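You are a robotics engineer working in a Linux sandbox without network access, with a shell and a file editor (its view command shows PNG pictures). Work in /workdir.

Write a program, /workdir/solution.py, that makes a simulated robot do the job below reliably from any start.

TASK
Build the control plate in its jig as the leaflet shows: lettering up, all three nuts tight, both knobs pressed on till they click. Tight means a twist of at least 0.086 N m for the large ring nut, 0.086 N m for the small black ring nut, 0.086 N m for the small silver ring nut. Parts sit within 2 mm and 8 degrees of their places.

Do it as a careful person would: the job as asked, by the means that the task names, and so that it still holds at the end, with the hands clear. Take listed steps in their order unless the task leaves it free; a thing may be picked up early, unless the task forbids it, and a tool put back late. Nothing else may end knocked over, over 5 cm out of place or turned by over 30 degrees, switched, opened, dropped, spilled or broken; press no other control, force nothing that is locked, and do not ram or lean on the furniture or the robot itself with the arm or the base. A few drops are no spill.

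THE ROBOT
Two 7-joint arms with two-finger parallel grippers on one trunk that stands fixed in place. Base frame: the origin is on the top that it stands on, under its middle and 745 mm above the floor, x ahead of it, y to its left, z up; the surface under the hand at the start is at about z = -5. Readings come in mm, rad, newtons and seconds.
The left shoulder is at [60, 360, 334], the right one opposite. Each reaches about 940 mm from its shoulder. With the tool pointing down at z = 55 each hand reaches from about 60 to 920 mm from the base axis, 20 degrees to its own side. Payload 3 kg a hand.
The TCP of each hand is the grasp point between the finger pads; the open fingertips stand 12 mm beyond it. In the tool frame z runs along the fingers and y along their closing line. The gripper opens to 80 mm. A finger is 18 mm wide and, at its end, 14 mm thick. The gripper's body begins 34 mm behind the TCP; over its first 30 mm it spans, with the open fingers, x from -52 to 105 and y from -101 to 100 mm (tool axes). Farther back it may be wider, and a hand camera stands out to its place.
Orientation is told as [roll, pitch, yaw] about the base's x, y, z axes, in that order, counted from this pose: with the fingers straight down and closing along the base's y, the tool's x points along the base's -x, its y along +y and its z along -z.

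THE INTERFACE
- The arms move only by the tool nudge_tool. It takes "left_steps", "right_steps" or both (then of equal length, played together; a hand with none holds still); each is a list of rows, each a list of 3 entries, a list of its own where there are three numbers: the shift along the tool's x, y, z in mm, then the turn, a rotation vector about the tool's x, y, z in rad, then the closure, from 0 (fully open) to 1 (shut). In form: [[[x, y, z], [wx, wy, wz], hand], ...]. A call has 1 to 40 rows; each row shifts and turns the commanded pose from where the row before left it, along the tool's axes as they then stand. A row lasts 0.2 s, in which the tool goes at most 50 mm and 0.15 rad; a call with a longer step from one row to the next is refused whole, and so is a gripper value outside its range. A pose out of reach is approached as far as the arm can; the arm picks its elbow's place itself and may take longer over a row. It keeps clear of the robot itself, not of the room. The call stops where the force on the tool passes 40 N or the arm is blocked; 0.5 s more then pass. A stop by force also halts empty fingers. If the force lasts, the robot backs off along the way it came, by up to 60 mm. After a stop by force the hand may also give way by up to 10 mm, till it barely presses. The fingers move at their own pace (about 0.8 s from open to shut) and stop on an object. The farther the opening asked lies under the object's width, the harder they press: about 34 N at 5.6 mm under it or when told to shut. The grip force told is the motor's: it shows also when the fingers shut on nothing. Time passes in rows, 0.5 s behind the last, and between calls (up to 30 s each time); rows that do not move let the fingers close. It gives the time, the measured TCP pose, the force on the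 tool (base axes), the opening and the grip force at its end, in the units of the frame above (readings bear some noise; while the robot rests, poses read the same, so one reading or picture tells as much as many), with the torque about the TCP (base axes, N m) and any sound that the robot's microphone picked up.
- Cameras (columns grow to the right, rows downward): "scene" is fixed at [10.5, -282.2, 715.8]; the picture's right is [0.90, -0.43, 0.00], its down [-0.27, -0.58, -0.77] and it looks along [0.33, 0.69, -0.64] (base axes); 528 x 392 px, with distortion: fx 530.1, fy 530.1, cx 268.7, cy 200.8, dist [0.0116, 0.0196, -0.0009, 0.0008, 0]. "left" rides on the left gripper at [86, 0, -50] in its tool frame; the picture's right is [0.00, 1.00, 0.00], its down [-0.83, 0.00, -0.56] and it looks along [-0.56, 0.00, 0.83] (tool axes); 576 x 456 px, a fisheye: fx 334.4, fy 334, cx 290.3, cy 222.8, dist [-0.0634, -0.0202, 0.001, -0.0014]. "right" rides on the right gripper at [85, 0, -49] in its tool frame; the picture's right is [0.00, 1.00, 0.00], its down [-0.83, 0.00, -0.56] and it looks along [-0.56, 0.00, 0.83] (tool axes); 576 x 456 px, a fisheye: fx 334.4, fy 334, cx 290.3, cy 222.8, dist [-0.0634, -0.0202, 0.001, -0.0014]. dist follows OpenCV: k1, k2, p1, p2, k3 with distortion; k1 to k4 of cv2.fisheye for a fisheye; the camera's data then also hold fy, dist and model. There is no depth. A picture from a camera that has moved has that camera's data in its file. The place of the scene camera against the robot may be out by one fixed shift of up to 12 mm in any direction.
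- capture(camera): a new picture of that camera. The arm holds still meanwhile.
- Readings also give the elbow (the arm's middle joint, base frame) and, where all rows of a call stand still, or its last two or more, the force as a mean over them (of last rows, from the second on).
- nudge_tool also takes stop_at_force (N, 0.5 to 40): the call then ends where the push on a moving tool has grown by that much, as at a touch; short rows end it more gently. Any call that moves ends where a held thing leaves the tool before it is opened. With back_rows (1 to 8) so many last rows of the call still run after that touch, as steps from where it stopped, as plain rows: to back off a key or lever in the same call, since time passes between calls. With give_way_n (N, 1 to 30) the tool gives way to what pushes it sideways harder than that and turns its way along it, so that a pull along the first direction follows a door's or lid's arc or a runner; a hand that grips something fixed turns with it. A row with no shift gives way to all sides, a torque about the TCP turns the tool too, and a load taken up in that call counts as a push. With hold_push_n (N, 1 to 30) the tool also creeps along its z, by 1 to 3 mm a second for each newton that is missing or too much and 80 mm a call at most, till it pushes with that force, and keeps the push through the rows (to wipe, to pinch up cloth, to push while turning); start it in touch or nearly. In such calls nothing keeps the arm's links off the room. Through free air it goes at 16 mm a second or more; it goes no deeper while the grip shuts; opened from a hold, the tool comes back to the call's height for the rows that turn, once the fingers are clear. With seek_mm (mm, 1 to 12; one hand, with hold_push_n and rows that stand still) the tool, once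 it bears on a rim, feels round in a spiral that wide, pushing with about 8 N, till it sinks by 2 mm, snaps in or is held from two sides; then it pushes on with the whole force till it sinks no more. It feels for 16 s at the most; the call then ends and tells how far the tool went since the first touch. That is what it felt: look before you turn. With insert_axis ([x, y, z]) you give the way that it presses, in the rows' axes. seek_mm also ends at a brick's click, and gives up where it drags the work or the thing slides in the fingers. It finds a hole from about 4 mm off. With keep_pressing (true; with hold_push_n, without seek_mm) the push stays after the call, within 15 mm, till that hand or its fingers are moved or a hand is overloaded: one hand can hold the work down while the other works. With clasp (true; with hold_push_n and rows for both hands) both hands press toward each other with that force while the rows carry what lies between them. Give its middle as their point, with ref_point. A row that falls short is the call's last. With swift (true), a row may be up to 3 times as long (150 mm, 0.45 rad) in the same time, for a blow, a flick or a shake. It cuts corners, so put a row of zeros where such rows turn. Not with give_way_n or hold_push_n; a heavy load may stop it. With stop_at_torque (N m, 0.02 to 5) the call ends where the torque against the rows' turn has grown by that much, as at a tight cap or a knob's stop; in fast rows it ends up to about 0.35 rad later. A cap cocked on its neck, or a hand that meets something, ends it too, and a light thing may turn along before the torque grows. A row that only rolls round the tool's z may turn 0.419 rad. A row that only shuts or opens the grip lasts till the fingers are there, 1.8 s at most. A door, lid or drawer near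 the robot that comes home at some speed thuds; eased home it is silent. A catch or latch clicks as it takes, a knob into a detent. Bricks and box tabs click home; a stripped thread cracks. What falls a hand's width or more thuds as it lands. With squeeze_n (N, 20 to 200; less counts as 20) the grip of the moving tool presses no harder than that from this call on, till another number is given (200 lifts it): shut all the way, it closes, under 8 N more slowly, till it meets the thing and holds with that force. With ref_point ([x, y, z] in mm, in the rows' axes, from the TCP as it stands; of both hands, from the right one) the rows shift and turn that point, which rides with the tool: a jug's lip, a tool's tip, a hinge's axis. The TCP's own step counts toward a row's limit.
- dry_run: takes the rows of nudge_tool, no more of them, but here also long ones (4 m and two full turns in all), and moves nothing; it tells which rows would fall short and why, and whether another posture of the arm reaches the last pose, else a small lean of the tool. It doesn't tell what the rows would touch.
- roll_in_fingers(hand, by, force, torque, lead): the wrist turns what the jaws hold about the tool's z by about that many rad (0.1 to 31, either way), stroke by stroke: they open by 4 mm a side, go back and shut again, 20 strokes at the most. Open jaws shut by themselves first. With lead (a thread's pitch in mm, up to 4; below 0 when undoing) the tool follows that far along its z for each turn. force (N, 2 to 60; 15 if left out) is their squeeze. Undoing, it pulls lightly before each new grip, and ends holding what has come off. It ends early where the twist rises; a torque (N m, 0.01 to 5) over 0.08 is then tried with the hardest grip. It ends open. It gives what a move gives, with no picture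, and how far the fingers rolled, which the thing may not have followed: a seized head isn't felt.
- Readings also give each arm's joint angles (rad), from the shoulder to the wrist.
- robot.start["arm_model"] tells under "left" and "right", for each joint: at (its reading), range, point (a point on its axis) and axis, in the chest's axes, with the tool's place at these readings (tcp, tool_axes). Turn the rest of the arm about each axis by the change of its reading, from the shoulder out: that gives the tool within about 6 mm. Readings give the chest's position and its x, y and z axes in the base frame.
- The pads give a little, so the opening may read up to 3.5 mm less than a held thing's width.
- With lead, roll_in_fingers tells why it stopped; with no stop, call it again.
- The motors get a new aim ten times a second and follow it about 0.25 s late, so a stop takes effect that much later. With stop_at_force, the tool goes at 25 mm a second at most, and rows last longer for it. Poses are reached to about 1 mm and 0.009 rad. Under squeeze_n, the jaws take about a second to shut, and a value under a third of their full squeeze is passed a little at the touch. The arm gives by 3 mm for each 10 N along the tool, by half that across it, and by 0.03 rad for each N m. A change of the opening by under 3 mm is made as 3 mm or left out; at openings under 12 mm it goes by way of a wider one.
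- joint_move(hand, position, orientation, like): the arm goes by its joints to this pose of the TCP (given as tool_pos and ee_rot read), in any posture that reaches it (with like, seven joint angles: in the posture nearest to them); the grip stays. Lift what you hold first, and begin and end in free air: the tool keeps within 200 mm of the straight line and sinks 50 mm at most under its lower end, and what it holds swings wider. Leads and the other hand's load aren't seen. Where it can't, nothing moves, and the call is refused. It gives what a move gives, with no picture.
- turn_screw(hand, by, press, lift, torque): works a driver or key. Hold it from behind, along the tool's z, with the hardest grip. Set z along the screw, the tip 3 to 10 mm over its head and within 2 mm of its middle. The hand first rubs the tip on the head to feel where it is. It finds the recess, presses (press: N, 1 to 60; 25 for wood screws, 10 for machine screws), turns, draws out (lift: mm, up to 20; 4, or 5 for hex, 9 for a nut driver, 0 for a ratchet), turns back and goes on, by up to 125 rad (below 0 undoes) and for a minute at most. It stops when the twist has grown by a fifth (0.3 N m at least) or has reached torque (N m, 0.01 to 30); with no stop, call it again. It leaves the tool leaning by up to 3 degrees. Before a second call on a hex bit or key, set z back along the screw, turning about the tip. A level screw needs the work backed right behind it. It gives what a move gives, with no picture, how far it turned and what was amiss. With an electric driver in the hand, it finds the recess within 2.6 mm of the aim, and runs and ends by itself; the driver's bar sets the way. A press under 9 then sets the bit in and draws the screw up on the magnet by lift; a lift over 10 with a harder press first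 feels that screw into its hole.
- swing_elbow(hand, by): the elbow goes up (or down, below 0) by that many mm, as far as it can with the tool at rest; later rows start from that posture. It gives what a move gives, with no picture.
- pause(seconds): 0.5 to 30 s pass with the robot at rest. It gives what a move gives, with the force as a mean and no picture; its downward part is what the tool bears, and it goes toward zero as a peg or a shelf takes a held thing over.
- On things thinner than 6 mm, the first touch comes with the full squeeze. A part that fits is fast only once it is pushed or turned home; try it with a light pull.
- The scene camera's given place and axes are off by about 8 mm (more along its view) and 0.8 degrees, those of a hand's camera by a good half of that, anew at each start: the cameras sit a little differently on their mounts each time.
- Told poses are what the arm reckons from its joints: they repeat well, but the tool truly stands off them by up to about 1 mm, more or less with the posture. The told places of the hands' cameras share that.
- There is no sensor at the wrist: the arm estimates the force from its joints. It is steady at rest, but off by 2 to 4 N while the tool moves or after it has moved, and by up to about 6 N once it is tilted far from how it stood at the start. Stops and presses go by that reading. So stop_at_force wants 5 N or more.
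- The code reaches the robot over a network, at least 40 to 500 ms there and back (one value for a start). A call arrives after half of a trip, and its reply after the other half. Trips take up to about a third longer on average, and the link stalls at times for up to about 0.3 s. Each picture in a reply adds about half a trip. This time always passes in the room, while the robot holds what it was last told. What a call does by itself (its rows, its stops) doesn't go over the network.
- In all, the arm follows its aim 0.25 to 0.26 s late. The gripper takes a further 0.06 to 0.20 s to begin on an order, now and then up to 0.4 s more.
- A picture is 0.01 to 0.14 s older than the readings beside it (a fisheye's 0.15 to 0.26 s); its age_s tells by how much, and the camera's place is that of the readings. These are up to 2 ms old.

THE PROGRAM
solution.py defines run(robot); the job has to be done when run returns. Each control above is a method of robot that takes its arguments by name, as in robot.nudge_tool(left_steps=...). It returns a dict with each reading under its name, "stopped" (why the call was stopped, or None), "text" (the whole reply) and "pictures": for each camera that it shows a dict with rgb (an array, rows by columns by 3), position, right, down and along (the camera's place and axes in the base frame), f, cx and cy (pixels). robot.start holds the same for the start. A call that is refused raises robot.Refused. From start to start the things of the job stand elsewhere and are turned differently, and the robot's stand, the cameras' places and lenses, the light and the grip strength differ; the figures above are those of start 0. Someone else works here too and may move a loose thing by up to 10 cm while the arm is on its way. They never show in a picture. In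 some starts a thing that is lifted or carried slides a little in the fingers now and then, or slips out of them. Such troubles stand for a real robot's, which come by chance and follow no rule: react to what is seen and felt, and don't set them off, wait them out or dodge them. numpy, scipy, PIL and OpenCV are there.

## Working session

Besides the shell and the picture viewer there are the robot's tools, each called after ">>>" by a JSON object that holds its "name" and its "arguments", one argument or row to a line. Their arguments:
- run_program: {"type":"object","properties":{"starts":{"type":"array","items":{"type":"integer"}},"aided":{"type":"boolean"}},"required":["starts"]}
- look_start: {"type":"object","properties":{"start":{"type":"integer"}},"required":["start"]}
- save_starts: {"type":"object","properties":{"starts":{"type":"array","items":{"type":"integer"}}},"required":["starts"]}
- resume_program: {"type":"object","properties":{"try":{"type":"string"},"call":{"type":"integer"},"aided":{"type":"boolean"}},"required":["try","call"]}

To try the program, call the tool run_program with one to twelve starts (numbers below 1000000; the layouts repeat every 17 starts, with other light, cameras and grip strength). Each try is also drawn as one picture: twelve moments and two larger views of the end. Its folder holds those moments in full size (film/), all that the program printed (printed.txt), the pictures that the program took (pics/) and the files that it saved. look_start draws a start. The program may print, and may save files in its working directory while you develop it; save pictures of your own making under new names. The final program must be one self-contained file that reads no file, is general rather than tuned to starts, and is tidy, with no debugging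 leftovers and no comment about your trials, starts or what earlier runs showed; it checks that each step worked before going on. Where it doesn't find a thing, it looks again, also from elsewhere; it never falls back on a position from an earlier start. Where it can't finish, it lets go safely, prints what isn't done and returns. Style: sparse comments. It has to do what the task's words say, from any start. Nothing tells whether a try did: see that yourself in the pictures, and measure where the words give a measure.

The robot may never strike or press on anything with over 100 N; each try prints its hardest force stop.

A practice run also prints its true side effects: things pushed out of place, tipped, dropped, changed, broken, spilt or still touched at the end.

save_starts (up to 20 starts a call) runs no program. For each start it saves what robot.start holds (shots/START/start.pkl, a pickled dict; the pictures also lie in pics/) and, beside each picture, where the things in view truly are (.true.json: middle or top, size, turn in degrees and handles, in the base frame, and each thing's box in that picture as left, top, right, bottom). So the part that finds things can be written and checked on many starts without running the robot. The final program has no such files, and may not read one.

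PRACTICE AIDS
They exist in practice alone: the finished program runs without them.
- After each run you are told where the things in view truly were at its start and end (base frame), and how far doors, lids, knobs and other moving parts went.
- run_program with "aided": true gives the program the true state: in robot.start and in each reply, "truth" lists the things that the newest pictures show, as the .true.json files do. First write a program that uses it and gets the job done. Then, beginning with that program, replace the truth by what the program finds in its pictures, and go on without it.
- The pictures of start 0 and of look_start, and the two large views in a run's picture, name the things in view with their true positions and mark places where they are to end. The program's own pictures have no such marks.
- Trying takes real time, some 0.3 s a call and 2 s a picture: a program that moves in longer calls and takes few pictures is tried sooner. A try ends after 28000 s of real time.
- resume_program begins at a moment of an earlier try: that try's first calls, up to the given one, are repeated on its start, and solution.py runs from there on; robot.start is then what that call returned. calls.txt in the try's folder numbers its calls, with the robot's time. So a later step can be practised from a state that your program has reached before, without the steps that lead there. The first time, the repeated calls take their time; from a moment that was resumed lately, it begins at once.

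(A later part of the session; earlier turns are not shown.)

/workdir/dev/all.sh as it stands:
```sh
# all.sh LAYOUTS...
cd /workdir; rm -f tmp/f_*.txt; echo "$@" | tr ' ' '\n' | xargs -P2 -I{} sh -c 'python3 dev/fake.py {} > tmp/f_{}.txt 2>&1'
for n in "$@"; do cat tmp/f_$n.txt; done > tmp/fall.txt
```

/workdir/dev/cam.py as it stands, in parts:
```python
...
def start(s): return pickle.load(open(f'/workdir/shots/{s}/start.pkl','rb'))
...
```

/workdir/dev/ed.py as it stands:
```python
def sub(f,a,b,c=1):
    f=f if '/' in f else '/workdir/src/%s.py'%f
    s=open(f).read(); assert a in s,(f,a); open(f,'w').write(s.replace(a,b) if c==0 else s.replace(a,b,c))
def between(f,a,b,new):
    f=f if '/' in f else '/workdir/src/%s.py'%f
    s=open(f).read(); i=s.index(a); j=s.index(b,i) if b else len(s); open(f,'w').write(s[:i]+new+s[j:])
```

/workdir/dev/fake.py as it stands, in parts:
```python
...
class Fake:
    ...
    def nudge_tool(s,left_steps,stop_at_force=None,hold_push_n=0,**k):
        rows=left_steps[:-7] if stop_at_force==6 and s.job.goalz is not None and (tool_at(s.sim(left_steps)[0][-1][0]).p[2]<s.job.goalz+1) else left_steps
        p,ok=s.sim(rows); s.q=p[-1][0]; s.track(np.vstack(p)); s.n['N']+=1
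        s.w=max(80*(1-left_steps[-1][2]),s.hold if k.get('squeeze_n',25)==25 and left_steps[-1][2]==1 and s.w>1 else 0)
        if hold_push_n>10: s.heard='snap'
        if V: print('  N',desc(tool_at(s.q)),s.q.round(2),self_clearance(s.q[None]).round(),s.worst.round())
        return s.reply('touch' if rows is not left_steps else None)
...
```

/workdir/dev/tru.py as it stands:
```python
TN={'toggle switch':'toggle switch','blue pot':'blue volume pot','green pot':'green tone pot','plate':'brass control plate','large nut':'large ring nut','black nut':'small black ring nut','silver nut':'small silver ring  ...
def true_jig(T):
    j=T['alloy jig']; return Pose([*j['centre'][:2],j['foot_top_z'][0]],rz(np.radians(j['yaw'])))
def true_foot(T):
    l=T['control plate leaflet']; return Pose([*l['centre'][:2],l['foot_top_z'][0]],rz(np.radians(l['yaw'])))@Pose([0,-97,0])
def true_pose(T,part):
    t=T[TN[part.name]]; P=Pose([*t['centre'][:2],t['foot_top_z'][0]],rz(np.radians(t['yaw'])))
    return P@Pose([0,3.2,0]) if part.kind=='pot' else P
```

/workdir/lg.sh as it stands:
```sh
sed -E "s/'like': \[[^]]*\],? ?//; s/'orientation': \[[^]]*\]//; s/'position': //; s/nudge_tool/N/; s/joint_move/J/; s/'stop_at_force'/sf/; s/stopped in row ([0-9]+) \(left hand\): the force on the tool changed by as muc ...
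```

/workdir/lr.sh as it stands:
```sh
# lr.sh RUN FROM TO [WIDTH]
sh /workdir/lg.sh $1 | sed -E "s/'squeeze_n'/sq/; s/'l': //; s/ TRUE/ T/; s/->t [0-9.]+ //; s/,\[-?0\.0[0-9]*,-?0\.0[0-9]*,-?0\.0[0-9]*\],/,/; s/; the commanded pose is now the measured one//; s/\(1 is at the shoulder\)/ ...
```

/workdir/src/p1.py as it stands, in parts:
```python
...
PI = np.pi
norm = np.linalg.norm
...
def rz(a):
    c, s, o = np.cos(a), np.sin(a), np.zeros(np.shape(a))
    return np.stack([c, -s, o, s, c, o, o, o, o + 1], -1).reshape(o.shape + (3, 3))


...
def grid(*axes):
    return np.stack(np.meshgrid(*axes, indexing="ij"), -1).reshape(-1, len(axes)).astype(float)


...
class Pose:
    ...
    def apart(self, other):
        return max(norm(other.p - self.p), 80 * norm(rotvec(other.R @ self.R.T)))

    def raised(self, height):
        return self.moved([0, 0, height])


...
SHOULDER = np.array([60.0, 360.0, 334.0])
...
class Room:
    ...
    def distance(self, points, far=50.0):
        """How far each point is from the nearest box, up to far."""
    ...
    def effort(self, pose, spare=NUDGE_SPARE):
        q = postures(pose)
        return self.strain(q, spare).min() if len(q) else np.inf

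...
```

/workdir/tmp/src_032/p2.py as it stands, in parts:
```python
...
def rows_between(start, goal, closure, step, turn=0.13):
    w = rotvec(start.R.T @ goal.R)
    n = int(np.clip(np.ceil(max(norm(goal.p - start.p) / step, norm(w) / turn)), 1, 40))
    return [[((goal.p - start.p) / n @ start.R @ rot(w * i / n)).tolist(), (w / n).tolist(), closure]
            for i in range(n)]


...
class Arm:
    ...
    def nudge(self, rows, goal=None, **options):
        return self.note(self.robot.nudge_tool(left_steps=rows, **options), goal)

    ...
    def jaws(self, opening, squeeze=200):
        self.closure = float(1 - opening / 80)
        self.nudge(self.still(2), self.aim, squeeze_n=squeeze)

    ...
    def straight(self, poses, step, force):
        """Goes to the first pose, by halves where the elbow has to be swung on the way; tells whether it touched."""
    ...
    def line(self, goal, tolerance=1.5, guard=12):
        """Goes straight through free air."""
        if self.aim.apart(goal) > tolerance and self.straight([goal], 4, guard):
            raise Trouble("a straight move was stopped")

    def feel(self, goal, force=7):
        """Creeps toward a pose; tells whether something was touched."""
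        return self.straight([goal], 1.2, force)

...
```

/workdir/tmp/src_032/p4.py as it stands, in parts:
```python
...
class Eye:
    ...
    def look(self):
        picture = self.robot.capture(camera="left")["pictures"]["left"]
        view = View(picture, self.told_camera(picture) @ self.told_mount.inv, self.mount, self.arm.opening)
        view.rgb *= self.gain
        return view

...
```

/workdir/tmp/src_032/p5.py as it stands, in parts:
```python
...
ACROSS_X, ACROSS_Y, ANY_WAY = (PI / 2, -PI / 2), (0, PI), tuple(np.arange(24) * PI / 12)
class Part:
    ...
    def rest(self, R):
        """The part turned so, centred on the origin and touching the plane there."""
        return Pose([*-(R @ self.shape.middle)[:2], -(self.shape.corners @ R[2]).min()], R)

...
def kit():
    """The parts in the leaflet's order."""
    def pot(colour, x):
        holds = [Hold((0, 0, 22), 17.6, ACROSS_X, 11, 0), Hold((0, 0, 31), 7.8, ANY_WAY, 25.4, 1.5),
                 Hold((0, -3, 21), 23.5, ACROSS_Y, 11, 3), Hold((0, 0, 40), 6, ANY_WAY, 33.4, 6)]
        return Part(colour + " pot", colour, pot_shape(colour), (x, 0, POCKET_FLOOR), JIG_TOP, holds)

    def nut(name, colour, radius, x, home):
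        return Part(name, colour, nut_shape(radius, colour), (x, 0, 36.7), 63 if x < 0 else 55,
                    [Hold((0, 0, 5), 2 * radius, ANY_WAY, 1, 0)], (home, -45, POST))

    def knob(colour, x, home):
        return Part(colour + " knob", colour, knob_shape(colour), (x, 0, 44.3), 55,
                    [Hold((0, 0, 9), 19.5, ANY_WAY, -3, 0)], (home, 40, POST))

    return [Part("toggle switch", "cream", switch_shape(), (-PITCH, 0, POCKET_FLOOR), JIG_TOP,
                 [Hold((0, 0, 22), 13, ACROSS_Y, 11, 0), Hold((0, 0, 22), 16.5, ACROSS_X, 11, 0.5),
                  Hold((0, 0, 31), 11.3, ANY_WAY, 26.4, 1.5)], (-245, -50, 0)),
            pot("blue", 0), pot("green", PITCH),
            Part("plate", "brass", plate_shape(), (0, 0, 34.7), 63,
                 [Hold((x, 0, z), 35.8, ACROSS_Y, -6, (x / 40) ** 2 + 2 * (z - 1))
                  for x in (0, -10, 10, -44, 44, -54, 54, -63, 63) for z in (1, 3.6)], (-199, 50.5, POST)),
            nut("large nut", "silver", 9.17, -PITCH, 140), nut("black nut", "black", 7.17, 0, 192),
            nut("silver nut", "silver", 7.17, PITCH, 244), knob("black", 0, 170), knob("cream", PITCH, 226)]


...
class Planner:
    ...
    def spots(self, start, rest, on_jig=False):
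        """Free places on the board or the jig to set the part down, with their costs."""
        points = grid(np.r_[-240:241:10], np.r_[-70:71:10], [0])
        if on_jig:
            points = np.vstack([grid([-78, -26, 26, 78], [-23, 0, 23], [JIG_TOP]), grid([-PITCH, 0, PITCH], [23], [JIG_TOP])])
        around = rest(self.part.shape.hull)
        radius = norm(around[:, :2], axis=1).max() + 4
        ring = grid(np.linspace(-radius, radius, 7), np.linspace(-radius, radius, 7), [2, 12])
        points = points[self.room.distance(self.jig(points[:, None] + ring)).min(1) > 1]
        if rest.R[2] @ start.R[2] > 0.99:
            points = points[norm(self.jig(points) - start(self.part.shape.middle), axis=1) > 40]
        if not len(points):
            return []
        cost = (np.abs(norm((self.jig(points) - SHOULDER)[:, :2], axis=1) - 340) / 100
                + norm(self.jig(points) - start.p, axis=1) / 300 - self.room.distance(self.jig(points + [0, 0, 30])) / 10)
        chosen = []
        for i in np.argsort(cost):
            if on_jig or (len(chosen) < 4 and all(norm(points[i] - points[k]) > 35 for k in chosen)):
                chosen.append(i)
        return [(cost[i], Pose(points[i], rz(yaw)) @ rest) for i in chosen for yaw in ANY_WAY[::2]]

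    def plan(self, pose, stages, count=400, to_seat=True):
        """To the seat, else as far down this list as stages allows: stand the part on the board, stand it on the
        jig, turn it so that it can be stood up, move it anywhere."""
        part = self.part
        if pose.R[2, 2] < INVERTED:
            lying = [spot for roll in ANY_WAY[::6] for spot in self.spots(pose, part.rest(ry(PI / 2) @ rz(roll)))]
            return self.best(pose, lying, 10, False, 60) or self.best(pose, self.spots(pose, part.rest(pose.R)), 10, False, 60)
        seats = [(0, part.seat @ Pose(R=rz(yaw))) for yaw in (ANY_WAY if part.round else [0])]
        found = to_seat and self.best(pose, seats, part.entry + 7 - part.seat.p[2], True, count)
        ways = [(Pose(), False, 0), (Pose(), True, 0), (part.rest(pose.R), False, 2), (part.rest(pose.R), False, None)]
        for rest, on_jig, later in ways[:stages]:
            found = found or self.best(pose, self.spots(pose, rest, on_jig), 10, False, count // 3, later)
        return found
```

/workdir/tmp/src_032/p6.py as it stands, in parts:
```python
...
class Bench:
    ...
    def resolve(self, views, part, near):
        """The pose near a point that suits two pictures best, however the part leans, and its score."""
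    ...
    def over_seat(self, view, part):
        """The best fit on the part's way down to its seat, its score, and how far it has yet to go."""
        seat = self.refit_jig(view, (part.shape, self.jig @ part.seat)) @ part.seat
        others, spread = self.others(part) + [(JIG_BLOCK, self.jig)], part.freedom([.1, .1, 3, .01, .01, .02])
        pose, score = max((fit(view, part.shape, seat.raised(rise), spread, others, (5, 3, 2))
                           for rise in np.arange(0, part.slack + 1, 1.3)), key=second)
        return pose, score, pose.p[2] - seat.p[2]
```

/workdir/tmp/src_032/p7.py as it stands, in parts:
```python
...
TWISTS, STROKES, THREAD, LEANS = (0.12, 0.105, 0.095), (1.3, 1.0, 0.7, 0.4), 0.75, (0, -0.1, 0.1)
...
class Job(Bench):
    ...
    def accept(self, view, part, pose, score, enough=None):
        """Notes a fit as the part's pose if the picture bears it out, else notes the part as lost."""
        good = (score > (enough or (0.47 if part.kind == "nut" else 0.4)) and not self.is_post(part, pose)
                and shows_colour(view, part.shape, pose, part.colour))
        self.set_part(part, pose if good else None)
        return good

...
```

```bash
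cd /workdir && cat > tmp/e.py <<'E'
exec(open('dev/ed.py').read())
sub('p5',"(x / 40) ** 2 + 2 * (z - 1))","abs(x) / 12 + 2 * (z - 1))")
between('p5','        around = rest(self.part.shape.hull)\n','    def plan(','''        around, oblong = rest(self.part.shape.hull)[:, :2], self.part.kind == "plate"
        extent = np.abs(around).max(0) if oblong else np.full(2, norm(around, axis=1).max())
        patch = grid(*(np.linspace(-e, e, int(e / 3)) for e in extent + 4), [2])
        under = self.jig(points[:, None] + patch)
        free = np.minimum(self.room.distance(under, 2.0), self.room.distance(under + [0, 0, 10], 2.0)).min(1) > 1
        points = points[free & (on_jig | (self.room.distance(under, 3.0).max(1) < 3))]
        if rest.R[2] @ start.R[2] > 0.99:
            points = points[norm(self.jig(points) - start(self.part.shape.middle), axis=1) > 40]
        rails = [(-12, self.part.home @ Pose(R=rz(yaw))) for yaw in ACROSS_Y if oblong and start.apart(self.jig @ self.part.home) > 5]
        if not len(points):
            return rails
        cost = (np.abs(norm((self.jig(points) - SHOULDER)[:, :2], axis=1) - 340) / 100
                + norm(self.jig(points) - start.p, axis=1) / 300 - self.room.distance(self.jig(points + [0, 0, 30])) / 10)
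        chosen = []
        for i in np.argsort(cost):
            if on_jig or (len(chosen) < 4 and all(norm(points[i] - points[k]) > 35 for k in chosen)):
                chosen.append(i)
        return rails + [(cost[i], Pose(points[i], rz(yaw)) @ rest) for i in chosen for yaw in (ACROSS_Y if oblong else ANY_WAY[::2])]

''')
E
grep -n "part.rest(pose.R)" src/p5.py
```

```text
200:            return self.best(pose, lying, 10, False, 60) or self.best(pose, self.spots(pose, part.rest(pose.R)), 10, False, 60)
203:        ways = [(Pose(), False, 0), (Pose(), True, 0), (part.rest(pose.R), False, 2), (part.rest(pose.R), False, None)]
```

```bash
cd /workdir && cat >> tmp/e.py <<'E'
sub('p5',"""        ways = [(Pose(), False, 0), (Pose(), True, 0), (part.rest(pose.R), False, 2), (part.rest(pose.R), False, None)]
""","""        same = Pose() if part.kind == "plate" else part.rest(pose.R)
        ways = [(Pose(), False, 0), (Pose(), True, 0), (same, False, 2), (same, False, None)]
""")
sub('p7','arm.jaws(0, 25)','arm.jaws(0, GRIP)',0)
sub('p7','''TWISTS, STROKES, THREAD, LEANS = (0.12, 0.105, 0.095), (1.3, 1.0, 0.7, 0.4), 0.75, (0, -0.1, 0.1)
''','''TWISTS, STROKES, THREAD, LEANS, GRIP = (0.12, 0.105, 0.095), (1.3, 1.0, 0.7, 0.4), 0.75, (0, -0.1, 0.1), 34
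''')
sub('p7',"""            arm.feel(target.raised(-8), 6)
""","""            # Each short leg takes out some of the arm's sideways error.
            any(arm.feel(target.raised(rise), 6) for rise in (19, 15.5, 13, 11, -8) if rise < height - 2.5)
""")
sub('p7',"""            if arm.pose.p[2] - target.p[2] < slack:
                return tool
""","""            if arm.pose.p[2] - target.p[2] < slack and not (may_hang and self.over_seat(self.eye.look(), part)[2] > slack):
                return tool
""")
sub('p7',"""        slack = part.slack if transfer.final else 4.0
""","""        slack, may_hang = part.slack if transfer.final else 4.0, transfer.final and part.kind == "plate"
""")
sub('p7',"""            arm.line(above, guard=40)
""","""            arm.nudge(rows_between(arm.aim, arm.aim.raised(12), arm.closure, 4))
            arm.line(above)
""")
sub('p2',"""    def line(self, goal, tolerance=1.5, guard=12):""","""    def line(self, goal, tolerance=1.5):""")
sub('p2',"self.straight([goal], 4, guard)","self.straight([goal], 4, 12)")
sub('p7',"back = sorted(poses, key=lambda p: self.room.effort(p) + norm(p.R - arm.aim.R))[:6:2], [arm.taken_at.raised(36)]","back = sorted(poses, key=lambda p: self.room.effort(p) + norm(p.R - arm.aim.R))[:6:2], [arm.taken_at.raised(44)]")
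sub('p7',"""        pose, score = self.resolve([view, other], part, near)
        return self.accept(view, part, *max(fits + [(pose, score - 0.05)], key=second), 0.5)
""","""        pose, score = self.resolve([view, other], part, near)
        pose, score = max(fits + [(pose, score - 0.05)], key=second)
        if part.period == PI and pose.R[:, 0] @ self.jig.R[:, 0] < 0:
            pose = pose @ Pose(R=rz(PI))
        return self.accept(view, part, pose, score, 0.5)
""")
E
python3 tmp/e.py; grep -n "guard" src/*.py; sh lg.sh 032_start31 | grep -aE -B1 -A3 "hold_push_n': (20|30)" | sed -E "s/->t [0-9.]+ //; s/ q \[[^]]*\]//" | cut -c1-220
```

```text
947 N {sf: 7,'l': (12,[-0.1,0.0,13.9],[0.0,0.001,0.002],1.0)} p [270.9,307.0,80.4] [0.0,0.0,-2.876] F [-0.2,-2.0,2.9] T 0.1 w 0.0 24.6 TOUCH 10
948 N {'hold_push_n': 20,'l': (8,[0,0,0],[0,0,0],1.0)} p [270.7,307.0,79.1] [-0.003,0.002,-2.877] F [1.6,1.5,18.8] T 0.1 w 0.0 24.1 heard: snap
950 N {sf: 40,'l': (6,[-0.4,-0.0,-23.8],[-0.003,-0.002,0.003],1.0)} p [269.5,307.0,99.4] [0.0,-0.003,-2.885] F [-0.5,-1.9,0.9] T -0.12 w 0.0 24.9
   ## PRINT Trying again: a straight move fell short.
   ## BUILT black knob TRUE [271.0,307.0,58.0] y-93.0 t0 [49.0,67.0]
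--
1000 N {sf: 7,'l': (12,[-0.1,0.0,13.9],[-0.001,0.0,0.0],1.0)} p [270.7,254.8,80.4] [-0.005,0.0,2.88] F [1.2,-2.2,4.2] T 0.1 w 0.0 24.3 TOUCH 12
1001 N {'hold_push_n': 20,'l': (8,[0,0,0],[0,0,0],1.0)} p [271.0,254.7,80.0] [-0.007,0.0,2.88] F [0.6,-2.0,21.7] T 0.01 w 0.0 24.4
1002 N {'hold_push_n': 30,'l': (8,[0,0,0],[0,0,0],1.0)} p [271.1,254.6,79.0] [-0.009,0.002,2.88] F [1.6,-3.0,31.4] T 0.1 w 0.0 24.7 heard: snap
1004 N {sf: 40,'l': (7,[-1.1,-0.4,-24.2],[-0.009,-0.002,0.0],1.0)} p [268.9,256.1,98.1] [0.002,-0.004,2.879] F [1.8,-4.1,1.1] T -0.18 w 0.0 24.5
   ## PRINT Trying again: a straight move fell short.
   ## BUILT cream knob TRUE [270.0,255.0,58.0] y-89.0 t0 [49.0,67.0]
```

```bash
cd /workdir && sed -i "s/k.get('squeeze_n',25)==25/k.get('squeeze_n',GRIP)==GRIP/" dev/fake.py && time sh dev/all.sh 5 7 15 8 && cut -c1-250 tmp/fall.txt
```

```text
== layout 5
toggle switch  10s N27 J17 6.6 L2.3 [-5.  2.  8.]  | c1/1/1 w13 (163 617 37 y97 l-10)>(223 620 37 y127 l-10) STAGE | c11/1/7 w11 (223 620 48 y97 l-0)>(236 433 58 y67 l0)
blue pot        9s N22 J16 6.7 L0.8 [-5.  2. 54.]  | c5/1/1 w18 (320 273 37 y-27 l-10)>(243 381 47 y-173 l-10)
green pot      34s N55 J25 10.7 L1.2 [ 6. 21. 24.]  | c1/0/1 w8 (378 562 10 y3 l0)>(231 575 24 y-20 l0) STAGE | c5/1/1 w8 (232 574 23 y160 l-15)>(274 328 66 y-53 l75) STAGE | c6/2/3 w18 (271 332 56 y37 l-0)>(248 329 47 y-173 l0)
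plate           8s N22 J8 2.3 L0.0 [ 2. -4. 45.]  | c16/0/8 w36 (275 525 24 y97 l-20)>(249 321 52 y97 l-20)
large nut      10s N80 J7 3.8 L1.0 [-4.  0. 54.]  | c15/2/6 w18 (214 237 29 y172 l0)>(236 433 59 y-128 l0)3333333333333333333333333333333
black nut      10s N78 J13 3.9 L1.3 [-4.  1. 54.]  | c17/1/6 w14 (221 185 29 y-173 l0)>(242 381 59 y-143 l0)3333333333333333333333333333333
silver nut     10s N79 J9 2.8 L0.3 [-0.  1. 54.]  | c12/1/4 w14 (227 133 29 y-158 l0)>(248 329 59 y-158 l0)3333333333333333333333333333333
black knob     18s N30 J9 1.8 L0.0 [-4. 18. 19.]  | c4/1/2 w20 (303 218 31 y-158 l-10)>(243 381 68 y-158 l-10)
cream knob     16s N26 J6 2.7 L0.3 [ 2. 19. 31.]  | c3/0/2 w20 (310 161 31 y172 l-10)>(249 329 68 y172 l-10)
== layout 7
toggle switch   6s N14 J5 3.6 L1.7 [ 8. 10. 23.]  | c8/2/4 w11 (191 629 51 y78 l0)>(251 439 61 y78 l0)
blue pot       32s N29 J17 10.2 L4.4 [-3.  8. 26.]  | c7/1/0 w8 (125 511 38 y31 l50)>(216 583 52 y-42 l50) STAGE | c7/1/3 w8 (214 585 50 y-57 l0)>(254 387 60 y-147 l0)
green pot      24s N38 J11 6.3 L0.7 [-4. 12. 47.]  | c7/1/0 w8 (142 236 38 y-62 l50)>(266 184 52 y-72 l50) STAGE | c5/1/3 w18 (264 187 40 y-27 l-0)>(257 335 50 y-177 l0)
plate           8s N21 J5 2.9 L1.4 [-1.  0. 15.]  | c14/3/7 w36 (291 642 26 y93 l0)>(251 441 54 y93 l0)
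large nut      11s N87 J7 2.5 L0.4 [ 9.  0. 54.]  | c9/2/3 w18 (216 245 32 y168 l0)>(251 439 62 y-117 l0)3333333333333333333333333333333
black nut      10s N80 J9 2.4 L0.2 [ 1.  4. 54.]  | c11/1/3 w14 (219 193 32 y-177 l0)>(254 387 62 y-147 l0)3333333333333333333333333333333
silver nut     11s N80 J7 2.2 L0.2 [ 3.  7. 54.]  | c10/1/3 w14 (222 141 32 y-162 l0)>(257 335 62 y-162 l0)3333333333333333333333333333333
black knob     12s N28 J4 1.4 L0.0 [-1. 14. 18.]  | c4/1/2 w20 (304 219 34 y168 l-10)>(255 387 71 y168 l-10)
cream knob     13s N26 J7 2.3 L0.5 [22. 22. 52.]  | c4/1/2 w20 (306 162 34 y108 l-10)>(257 334 71 y138 l-10)
== layout 15
toggle switch   8s N14 J5 3.8 L1.5 [19.  4. 23.]  | c7/2/5 w13 (215 616 42 y90 l0)>(265 423 52 y90 l0)
blue pot       18s N30 J11 9.0 L4.0 [ 6.  6. 28.]  | c7/1/0 w8 (195 419 54 y37 l50)>(267 609 54 y-45 l50) STAGE | c7/1/3 w8 (265 611 52 y105 l-0)>(265 371 62 y45 l0)
green pot      10s N18 J6 2.4 L0.5 [ 7. 11. 54.]  | c6/0/2 w8 (396 431 39 y145 l10)>(266 320 63 y45 l10)
plate          15s N17 J8 6.2 L2.5 [14.  2. 25.]  | c11/1/6 w36 (316 614 28 y90 l0)>(265 415 56 y90 l0)
large nut      10s N86 J7 2.7 L0.4 [ 7.  2. 54.]  | c8/2/2 w18 (220 231 34 y165 l0)>(265 423 64 y-135 l0)3333333333333333333333333333333
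black nut      11s N81 J5 1.9 L0.3 [ 8. 18. 54.]  | c8/1/2 w14 (220 179 34 y-165 l0)>(265 371 64 y-150 l0)3333333333333333333333333333333
silver nut     11s N78 J5 2.1 L0.2 [ 7. 18. 54.]  | c7/1/2 w14 (220 127 34 y-150 l0)>(265 319 64 y-150 l0)3333333333333333333333333333333
black knob      9s N27 J9 5.6 L0.3 [11. 22. 54.]  | c4/1/2 w20 (305 202 36 y-90 l-10)>(266 372 73 y-135 l-10)
cream knob      9s N25 J3 0.7 L0.2 [14. 23. 54.]  | c3/1/3 w20 (305 145 36 y-165 l0)>(265 319 73 y-165 l0)
== layout 8
blue pot       21s N16 J1 0.8 L0.0 [71.  1. 25.]  | c15/4/0 w6 (130 448 41 y35 l63)>(234 571 55 y-42 l63) STAGE
toggle switch   7s N15 J4 3.6 L1.3 [20. -3. 23.]  | c6/2/4 w13 (210 607 36 y93 l0)>(270 417 46 y93 l0)
blue pot       20s N14 J6 4.0 L2.3 [15.  7. 54.]  | c7/1/4 w8 (232 573 46 y123 l0)>(273 365 56 y33 l0)
green pot       8s N18 J3 3.6 L0.0 [16. 11. 35.]  | c3/1/1 w18 (344 385 36 y-92 l0)>(276 313 46 y-177 l0)
plate          20s N22 J5 2.4 L0.0 [24. -1.  6.]  | c7/0/7 w36 (313 566 22 y93 l0)>(273 365 50 y93 l0)
large nut      10s N86 J8 3.0 L0.3 [19. -1. 54.]  | c7/2/2 w18 (235 223 28 y-177 l0)>(270 417 58 y-132 l0)3333333333333333333333333333333
black nut      11s N79 J5 2.0 L0.3 [20. 25. 54.]  | c7/1/2 w14 (238 171 28 y-162 l0)>(273 365 58 y-147 l0)3333333333333333333333333333333
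silver nut     11s N76 J5 2.0 L0.2 [17. 31. 54.]  | c6/1/1 w14 (241 119 28 y-162 l0)>(276 313 58 y-162 l0)3333333333333333333333333333333
black knob      8s N26 J2 0.9 L0.0 [16. 28. 54.]  | c3/1/2 w20 (322 197 30 y-177 l0)>(273 365 67 y-177 l0)
cream knob      7s N25 J5 1.9 L0.2 [17. 28. 54.]  | c2/1/1 w20 (325 141 30 y-162 l0)>(276 313 67 y-162 l0)
real	4m13.125s
user	7m58.581s
sys	0m1.387s
```

```bash
cd /workdir && sed -i 's|abs(x) / 12 + 2|abs(x) / 16 + 2|' src/p5.py && sh d.sh && cp -r src tmp/src_033
```

```text
(no output)
```

>>> {"name": "run_program", "arguments": {
  "starts": [19,20,27,28,33,39,29,34],
  "aided": true
}}

```text
start 19: the program ran to its end; ended at 2223 s after 1135 calls; force stops 0; side effects: none; picture: runs/034_start19/film.png
truly, at the start (base frame, mm): toggle switch middle [246.0, 453.0, 40.0], turned -91.0 degrees; blue volume pot middle [363.0, 247.0, 36.0], turned -89.0 degrees; green tone pot middle [412.0, 309.0, 22.0], turned -72.0 degrees; brass control plate middle [346.0, 406.0, 21.0], turned -91.0 degrees; large ring nut middle [248.0, 68.0, 23.0], turned -91.0 degrees; small black ring nut middle [247.0, 16.0, 23.0], turned -91.0 degrees; black dome knob middle [332.0, 37.0, 29.0], turned -91.0 degrees; small silver ring nut middle [247.0, -36.0, 23.0], turned -91.0 degrees; cream dome knob middle [332.0, -19.0, 29.0], turned -91.0 degrees; control plate leaflet middle [566.0, 228.0, 132.0], turned -94.0 degrees; alloy jig middle [294.0, 208.0, 23.0], turned -91.0 degrees; control plate work board middle [294.0, 208.0, 13.0], turned -91.0 degrees; black bobbin middle [325.0, -153.0, 19.0], turned -91.0 degrees
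truly, at the end (base frame, mm): toggle switch middle [295.0, 260.0, 50.0], turned 87.0 degrees; green tone pot middle [290.0, 156.0, 46.0], turned -91.0 degrees; brass control plate middle [294.0, 208.0, 49.0], turned -90.0 degrees; large ring nut middle [295.0, 260.0, 53.0], turned -99.0 degrees; small black ring nut middle [294.0, 208.0, 53.0], turned -98.0 degrees; black dome knob middle [294.0, 208.0, 66.0], turned -91.0 degrees; small silver ring nut middle [294.0, 156.0, 53.0], turned -100.0 degrees; cream dome knob middle [294.0, 156.0, 66.0], turned -92.0 degrees; control plate leaflet middle [566.0, 228.0, 132.0], turned -94.0 degrees; double-coil pickup leaflet middle [542.0, -385.0, 132.0], turned -91.0 degrees; alloy jig middle [294.0, 208.0, 23.0], turned -91.0 degrees; control plate work board middle [294.0, 208.0, 13.0], turned -91.0 degrees; pickup base plate middle [288.0, -382.0, 38.0], turned -91.0 degrees; bar magnet middle [341.0, -253.0, 22.0], turned -91.0 degrees
[56] Trying again: a part slipped in the fingers.
[85] Trying again: the toggle switch is not where it was.
[97] Trying again: the toggle switch is not where it was.
[148] Trying again: the toggle switch did not stay where it was put.
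[186] Trying again: a part slipped in the fingers.
[1135] real 2308 s

start 20: the program ran to its end; ended at 2005 s after 1168 calls; force stops 0; side effects: none; picture: runs/034_start20/film.png
truly, at the start (base frame, mm): toggle switch middle [260.0, 529.0, 36.0], turned -93.0 degrees; blue volume pot middle [414.0, 345.0, 18.0], turned 162.0 degrees; green tone pot middle [209.0, 301.0, 32.0], turned 146.0 degrees; brass control plate middle [357.0, 477.0, 18.0], turned -93.0 degrees; large ring nut middle [244.0, 144.0, 20.0], turned -93.0 degrees; small black ring nut middle [241.0, 92.0, 20.0], turned -93.0 degrees; black dome knob middle [327.0, 110.0, 26.0], turned -93.0 degrees; small silver ring nut middle [238.0, 40.0, 20.0], turned -93.0 degrees; cream dome knob middle [324.0, 54.0, 26.0], turned -93.0 degrees; control plate leaflet middle [563.0, 335.0, 128.0], turned -91.0 degrees; alloy jig middle [297.0, 281.0, 19.0], turned -93.0 degrees; black bobbin middle [312.0, -80.0, 15.0], turned -93.0 degrees; control plate work board middle [297.0, 281.0, 10.0], turned -93.0 degrees
truly, at the end (base frame, mm): toggle switch middle [300.0, 333.0, 46.0], turned -96.0 degrees; green tone pot middle [291.0, 230.0, 42.0], turned -96.0 degrees; brass control plate middle [297.0, 282.0, 46.0], turned -93.0 degrees; large ring nut middle [300.0, 333.0, 50.0], turned -111.0 degrees; black dome knob middle [297.0, 282.0, 63.0], turned -96.0 degrees; small silver ring nut middle [294.0, 230.0, 50.0], turned -103.0 degrees; cream dome knob middle [294.0, 230.0, 63.0], turned -93.0 degrees; control plate leaflet middle [563.0, 335.0, 128.0], turned -91.0 degrees; alloy jig middle [297.0, 282.0, 19.0], turned -93.0 degrees; double-coil pickup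 leaflet middle [518.0, -322.0, 128.0], turned -93.0 degrees; control plate work board middle [297.0, 281.0, 10.0], turned -93.0 degrees
[80] Trying again: the blue pot is not where it was.
[1003] Trying again: a part slipped in the fingers.
[1168] real 2251 s

start 27: the program ran to its end; ended at 1571 s after 978 calls; force stops 0; side effects: none; picture: runs/034_start27/film.png
truly, at the start (base frame, mm): toggle switch middle [259.0, 477.0, 32.0], turned -90.0 degrees; blue volume pot middle [210.0, 232.0, 28.0], turned -56.0 degrees; green tone pot middle [304.0, 397.0, 28.0], turned -153.0 degrees; brass control plate middle [359.0, 430.0, 14.0], turned -90.0 degrees; large ring nut middle [262.0, 92.0, 16.0], turned -90.0 degrees; small black ring nut middle [262.0, 40.0, 16.0], turned -90.0 degrees; black dome knob middle [347.0, 61.0, 22.0], turned -90.0 degrees; small silver ring nut middle [262.0, -12.0, 16.0], turned -90.0 degrees; cream dome knob middle [347.0, 5.0, 22.0], turned -90.0 degrees; control plate leaflet middle [549.0, 234.0, 124.0], turned -95.0 degrees; black bobbin middle [341.0, -129.0, 12.0], turned -90.0 degrees; alloy jig middle [308.0, 232.0, 15.0], turned -90.0 degrees; cream bobbin middle [271.0, -128.0, 12.0], turned -90.0 degrees; bar magnet middle [357.0, -229.0, 14.0], turned -90.0 degrees; control plate work board middle [308.0, 232.0, 6.0], turned -90.0 degrees; steel keeper bar middle [300.0, -228.0, 14.0], turned -90.0 degrees
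truly, at the end (base frame, mm): toggle switch middle [308.0, 283.0, 42.0], turned -93.0 degrees; green tone pot middle [305.0, 179.0, 38.0], turned -91.0 degrees; brass control plate middle [308.0, 231.0, 42.0], turned -90.0 degrees; large ring nut middle [308.0, 283.0, 46.0], turned -96.0 degrees; small black ring nut middle [308.0, 231.0, 46.0], turned -109.0 degrees; black dome knob middle [308.0, 231.0, 59.0], turned -92.0 degrees; small silver ring nut middle [308.0, 179.0, 46.0], turned -104.0 degrees; cream dome knob middle [308.0, 179.0, 59.0], turned -90.0 degrees; control plate leaflet middle [549.0, 234.0, 124.0], turned -95.0 degrees; alloy jig middle [308.0, 231.0, 15.0], turned -90.0 degrees; double-coil pickup leaflet middle [558.0, -360.0, 124.0], turned -90.0 degrees; control plate work board middle [308.0, 231.0, 6.0], turned -90.0 degrees; pickup base plate middle [305.0, -358.0, 30.0], turned -90.0 degrees; bar magnet middle [357.0, -229.0, 14.0], turned -90.0 degrees
[708] Trying again: a straight move fell short.
[977] real 1940 s

start 28: the program ran to its end; ended at 1833 s after 1055 calls; force stops 2, the hardest at 40 N; side effects: none; picture: runs/034_start28/film.png
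truly, at the start (base frame, mm): toggle switch middle [249.0, 462.0, 35.0], turned -91.0 degrees; blue volume pot middle [393.0, 278.0, 31.0], turned -58.0 degrees; green tone pot middle [416.0, 411.0, 17.0], turned 119.0 degrees; brass control plate middle [348.0, 414.0, 17.0], turned -91.0 degrees; large ring nut middle [249.0, 77.0, 19.0], turned -91.0 degrees; small black ring nut middle [248.0, 25.0, 19.0], turned -91.0 degrees; black dome knob middle [334.0, 46.0, 25.0], turned -91.0 degrees; small silver ring nut middle [248.0, -27.0, 19.0], turned -91.0 degrees; cream dome knob middle [333.0, -10.0, 25.0], turned -91.0 degrees; control plate leaflet middle [571.0, 151.0, 128.0], turned -83.0 degrees; alloy jig middle [296.0, 216.0, 19.0], turned -91.0 degrees; control plate work board middle [296.0, 216.0, 9.0], turned -91.0 degrees
truly, at the end (base frame, mm): toggle switch middle [296.0, 268.0, 45.0], turned -94.0 degrees; green tone pot middle [291.0, 164.0, 41.0], turned -94.0 degrees; brass control plate middle [296.0, 216.0, 45.0], turned -91.0 degrees; large ring nut middle [296.0, 268.0, 49.0], turned -99.0 degrees; small black ring nut middle [295.0, 216.0, 49.0], turned -98.0 degrees; black dome knob middle [295.0, 216.0, 62.0], turned -93.0 degrees; small silver ring nut middle [295.0, 164.0, 49.0], turned -100.0 degrees; cream dome knob middle [295.0, 164.0, 62.0], turned -89.0 degrees; double-coil pickup leaflet middle [542.0, -377.0, 128.0], turned -91.0 degrees; alloy jig middle [295.0, 216.0, 19.0], turned -91.0 degrees; control plate leaflet middle [571.0, 151.0, 128.0], turned -83.0 degrees; control plate work board middle [296.0, 216.0, 9.0], turned -91.0 degrees; pickup base plate middle [288.0, -374.0, 34.0], turned -91.0 degrees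; bar magnet middle [342.0, -245.0, 18.0], turned -91.0 degrees
[1055] real 2098 s

start 33: the program ran to its end; ended at 1745 s after 1056 calls; force stops 0; side effects: none; picture: runs/034_start33/film.png
truly, at the start (base frame, mm): toggle switch middle [313.0, 456.0, 39.0], turned -96.0 degrees; blue volume pot middle [275.0, 339.0, 35.0], turned -167.0 degrees; green tone pot middle [197.0, 288.0, 21.0], turned -63.0 degrees; brass control plate middle [408.0, 400.0, 20.0], turned -96.0 degrees; large ring nut middle [276.0, 73.0, 22.0], turned -96.0 degrees; small black ring nut middle [271.0, 21.0, 22.0], turned -96.0 degrees; black dome knob middle [358.0, 34.0, 28.0], turned -96.0 degrees; small silver ring nut middle [265.0, -30.0, 22.0], turned -96.0 degrees; cream dome knob middle [351.0, -22.0, 28.0], turned -96.0 degrees; control plate leaflet middle [596.0, 247.0, 131.0], turned -99.0 degrees; alloy jig middle [336.0, 207.0, 22.0], turned -96.0 degrees; control plate work board middle [336.0, 207.0, 12.0], turned -96.0 degrees
truly, at the end (base frame, mm): toggle switch middle [342.0, 259.0, 49.0], turned -99.0 degrees; brass control plate middle [337.0, 207.0, 48.0], turned -96.0 degrees; large ring nut middle [342.0, 259.0, 52.0], turned -109.0 degrees; small black ring nut middle [336.0, 207.0, 52.0], turned -130.0 degrees; black dome knob middle [336.0, 207.0, 65.0], turned -96.0 degrees; small silver ring nut middle [331.0, 155.0, 52.0], turned -106.0 degrees; cream dome knob middle [331.0, 155.0, 65.0], turned -96.0 degrees; control plate leaflet middle [596.0, 247.0, 131.0], turned -99.0 degrees; double-coil pickup leaflet middle [524.0, -407.0, 131.0], turned -96.0 degrees; alloy jig middle [336.0, 207.0, 22.0], turned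 -96.0 degrees; control plate work board middle [336.0, 207.0, 12.0], turned -96.0 degrees; bar magnet middle [338.0, -256.0, 21.0], turned -96.0 degrees; pickup base plate middle [272.0, -379.0, 37.0], turned -96.0 degrees
[1055] real 2075 s

start 39: the program ran to its end; ended at 3989 s after 1982 calls; force stops 8, the hardest at 137 N; side effects: none; picture: runs/034_start39/film.png
truly, at the start (base frame, mm): toggle switch middle [163.0, 619.0, 39.0], turned -83.0 degrees; blue volume pot middle [324.0, 271.0, 35.0], turned 63.0 degrees; green tone pot middle [365.0, 561.0, 8.0], turned 166.0 degrees; brass control plate middle [268.0, 585.0, 21.0], turned -83.0 degrees; large ring nut middle [214.0, 237.0, 23.0], turned -83.0 degrees; small black ring nut middle [220.0, 185.0, 23.0], turned -83.0 degrees; black dome knob middle [302.0, 217.0, 29.0], turned -83.0 degrees; small silver ring nut middle [226.0, 134.0, 23.0], turned -83.0 degrees; cream dome knob middle [309.0, 162.0, 29.0], turned -83.0 degrees; control plate leaflet middle [515.0, 411.0, 131.0], turned -89.0 degrees; double-coil pickup leaflet middle [564.0, -174.0, 131.0], turned -83.0 degrees; black bobbin middle [320.0, 28.0, 19.0], turned -83.0 degrees; bar magnet middle [348.0, -69.0, 21.0], turned -83.0 degrees; alloy jig middle [242.0, 381.0, 22.0], turned -83.0 degrees; control plate work board middle [242.0, 381.0, 13.0], turned -83.0 degrees; cream bobbin middle [250.0, 20.0, 19.0], turned -83.0 degrees
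truly, at the end (base frame, mm): toggle switch middle [236.0, 433.0, 49.0], turned -86.0 degrees; blue volume pot middle [239.0, 381.0, 45.0], turned -85.0 degrees; green tone pot middle [245.0, 329.0, 45.0], turned -86.0 degrees; brass control plate middle [242.0, 381.0, 49.0], turned -83.0 degrees; large ring nut middle [236.0, 433.0, 53.0], turned 34.0 degrees; small black ring nut middle [242.0, 381.0, 53.0], turned 0.0 degrees; black dome knob middle [242.0, 381.0, 66.0], turned -83.0 degrees; small silver ring nut middle [248.0, 329.0, 53.0], turned -104.0 degrees; cream dome knob middle [248.0, 329.0, 66.0], turned -81.0 degrees; control plate leaflet middle [515.0, 411.0, 131.0], turned -89.0 degrees; alloy jig middle [242.0, 381.0, 22.0], turned -83.0 degrees; control plate work board middle [242.0, 381.0, 13.0], turned -83.0 degrees; double-coil pickup leaflet middle [564.0, -174.0, 131.0], turned -83.0 degrees; mounting ring middle [287.0, -351.0, 22.0], turned -83.0 degrees; black bobbin middle [320.0, 28.0, 19.0], turned -83.0 degrees
[113] Trying again: the arm finds no way to [235. 434.  78.].
[173] Trying again: the arm was stopped.
[174] Trying again: the arm was stopped.
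[175] Trying again: the arm was stopped.
[176] Trying again: the arm was stopped.
[177] Trying again: the arm was stopped.
[178] Trying again: the arm was stopped.
[179] Trying again: the arm was stopped.
[180] Trying again: the arm was stopped.
[195] Trying again: a straight move is out of reach.
[362] Trying again: a straight move is out of reach.
[513] Trying again: a straight move is out of reach.
[1361] Trying again: a straight move is out of reach.
[1394] Trying again: a straight move fell short.
[1897] Trying again: a straight move is out of reach.
[1979] real 5855 s

start 29: the program ran to its end; ended at 450 s after 258 calls; force stops 0; side effects: none; picture: runs/034_start29/film.png
truly, at the start (base frame, mm): toggle switch middle [253.0, 654.0, 32.0], turned -91.0 degrees; blue volume pot middle [397.0, 338.0, 28.0], turned 88.0 degrees; green tone pot middle [307.0, 287.0, 28.0], turned 3.0 degrees; brass control plate middle [352.0, 606.0, 14.0], turned -91.0 degrees; large ring nut middle [252.0, 269.0, 16.0], turned -91.0 degrees; small black ring nut middle [251.0, 217.0, 16.0], turned -91.0 degrees; black dome knob middle [337.0, 237.0, 22.0], turned -91.0 degrees; small silver ring nut middle [251.0, 165.0, 16.0], turned -91.0 degrees; cream dome knob middle [336.0, 181.0, 22.0], turned -91.0 degrees; double-coil pickup leaflet middle [544.0, -186.0, 124.0], turned -91.0 degrees; black bobbin middle [329.0, 47.0, 11.0], turned -91.0 degrees; bar magnet middle [344.0, -53.0, 14.0], turned -91.0 degrees; control plate leaflet middle [548.0, 299.0, 124.0], turned -91.0 degrees; steel keeper bar middle [287.0, -52.0, 14.0], turned -91.0 degrees; alloy jig middle [299.0, 408.0, 15.0], turned -91.0 degrees; cream bobbin middle [259.0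, 48.0, 11.0], turned -91.0 degrees
truly, at the end (base frame, mm): toggle switch middle [300.0, 460.0, 42.0], turned -91.0 degrees; blue volume pot middle [296.0, 408.0, 38.0], turned -91.0 degrees; green tone pot middle [295.0, 356.0, 38.0], turned -91.0 degrees; brass control plate middle [300.0, 408.0, 42.0], turned -91.0 degrees; large ring nut middle [261.0, 274.0, 14.0], turned -59.0 degrees; small black ring nut middle [251.0, 217.0, 16.0], turned -91.0 degrees; black dome knob middle [337.0, 237.0, 22.0], turned -91.0 degrees; small silver ring nut middle [251.0, 165.0, 16.0], turned -91.0 degrees; cream dome knob middle [336.0, 181.0, 22.0], turned -91.0 degrees; control plate leaflet middle [548.0, 299.0, 124.0], turned -91.0 degrees; alloy jig middle [299.0, 408.0, 15.0], turned -91.0 degrees; control plate work board middle [299.0, 408.0, 6.0], turned -91.0 degrees; double-coil pickup leaflet middle [544.0, -186.0, 124.0], turned -91.0 degrees; black bobbin middle [329.0, 47.0, 11.0], turned -91.0 degrees
[213] Trying again: a part slipped in the fingers.
[252] Stopped: the hand cannot get at the large nut. Not fitted: large nut, black nut, silver nut, black knob, cream knob.
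[257] real 529 s

start 34: the program ran to its end; ended at 1678 s after 1011 calls; force stops 0; side effects: none; picture: runs/034_start34/film.png
truly, at the start (base frame, mm): toggle switch middle [275.0, 622.0, 32.0], turned -94.0 degrees; blue volume pot middle [218.0, 367.0, 28.0], turned -11.0 degrees; green tone pot middle [311.0, 605.0, 28.0], turned 22.0 degrees; brass control plate middle [372.0, 570.0, 14.0], turned -94.0 degrees; large ring nut middle [254.0, 238.0, 16.0], turned -94.0 degrees; small black ring nut middle [251.0, 186.0, 16.0], turned -94.0 degrees; black dome knob middle [337.0, 202.0, 22.0], turned -94.0 degrees; small silver ring nut middle [247.0, 134.0, 16.0], turned -94.0 degrees; cream dome knob middle [333.0, 146.0, 22.0], turned -94.0 degrees; control plate leaflet middle [582.0, 290.0, 125.0], turned -85.0 degrees; alloy jig middle [308.0, 375.0, 15.0], turned -94.0 degrees; control plate work board middle [308.0, 375.0, 6.0], turned -94.0 degrees; double-coil pickup leaflet middle [522.0, -231.0, 125.0], turned -94.0 degrees; black bobbin middle [319.0, 13.0, 12.0], turned -94.0 degrees; bar magnet middle [330.0, -88.0, 15.0], turned -94.0 degrees; cream bobbin middle [249.0, 18.0, 12.0], turned -94.0 degrees
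truly, at the end (base frame, mm): toggle switch middle [312.0, 427.0, 42.0], turned -96.0 degrees; brass control plate middle [309.0, 375.0, 42.0], turned -93.0 degrees; large ring nut middle [312.0, 427.0, 46.0], turned -98.0 degrees; black dome knob middle [308.0, 375.0, 59.0], turned -94.0 degrees; cream dome knob middle [305.0, 323.0, 59.0], turned -95.0 degrees; control plate leaflet middle [582.0, 290.0, 125.0], turned -85.0 degrees; alloy jig middle [309.0, 375.0, 15.0], turned -94.0 degrees; control plate work board middle [308.0, 375.0, 6.0], turned -94.0 degrees; double-coil pickup leaflet middle [522.0, -231.0, 125.0], turned -94.0 degrees
[1009] real 1956 s
```

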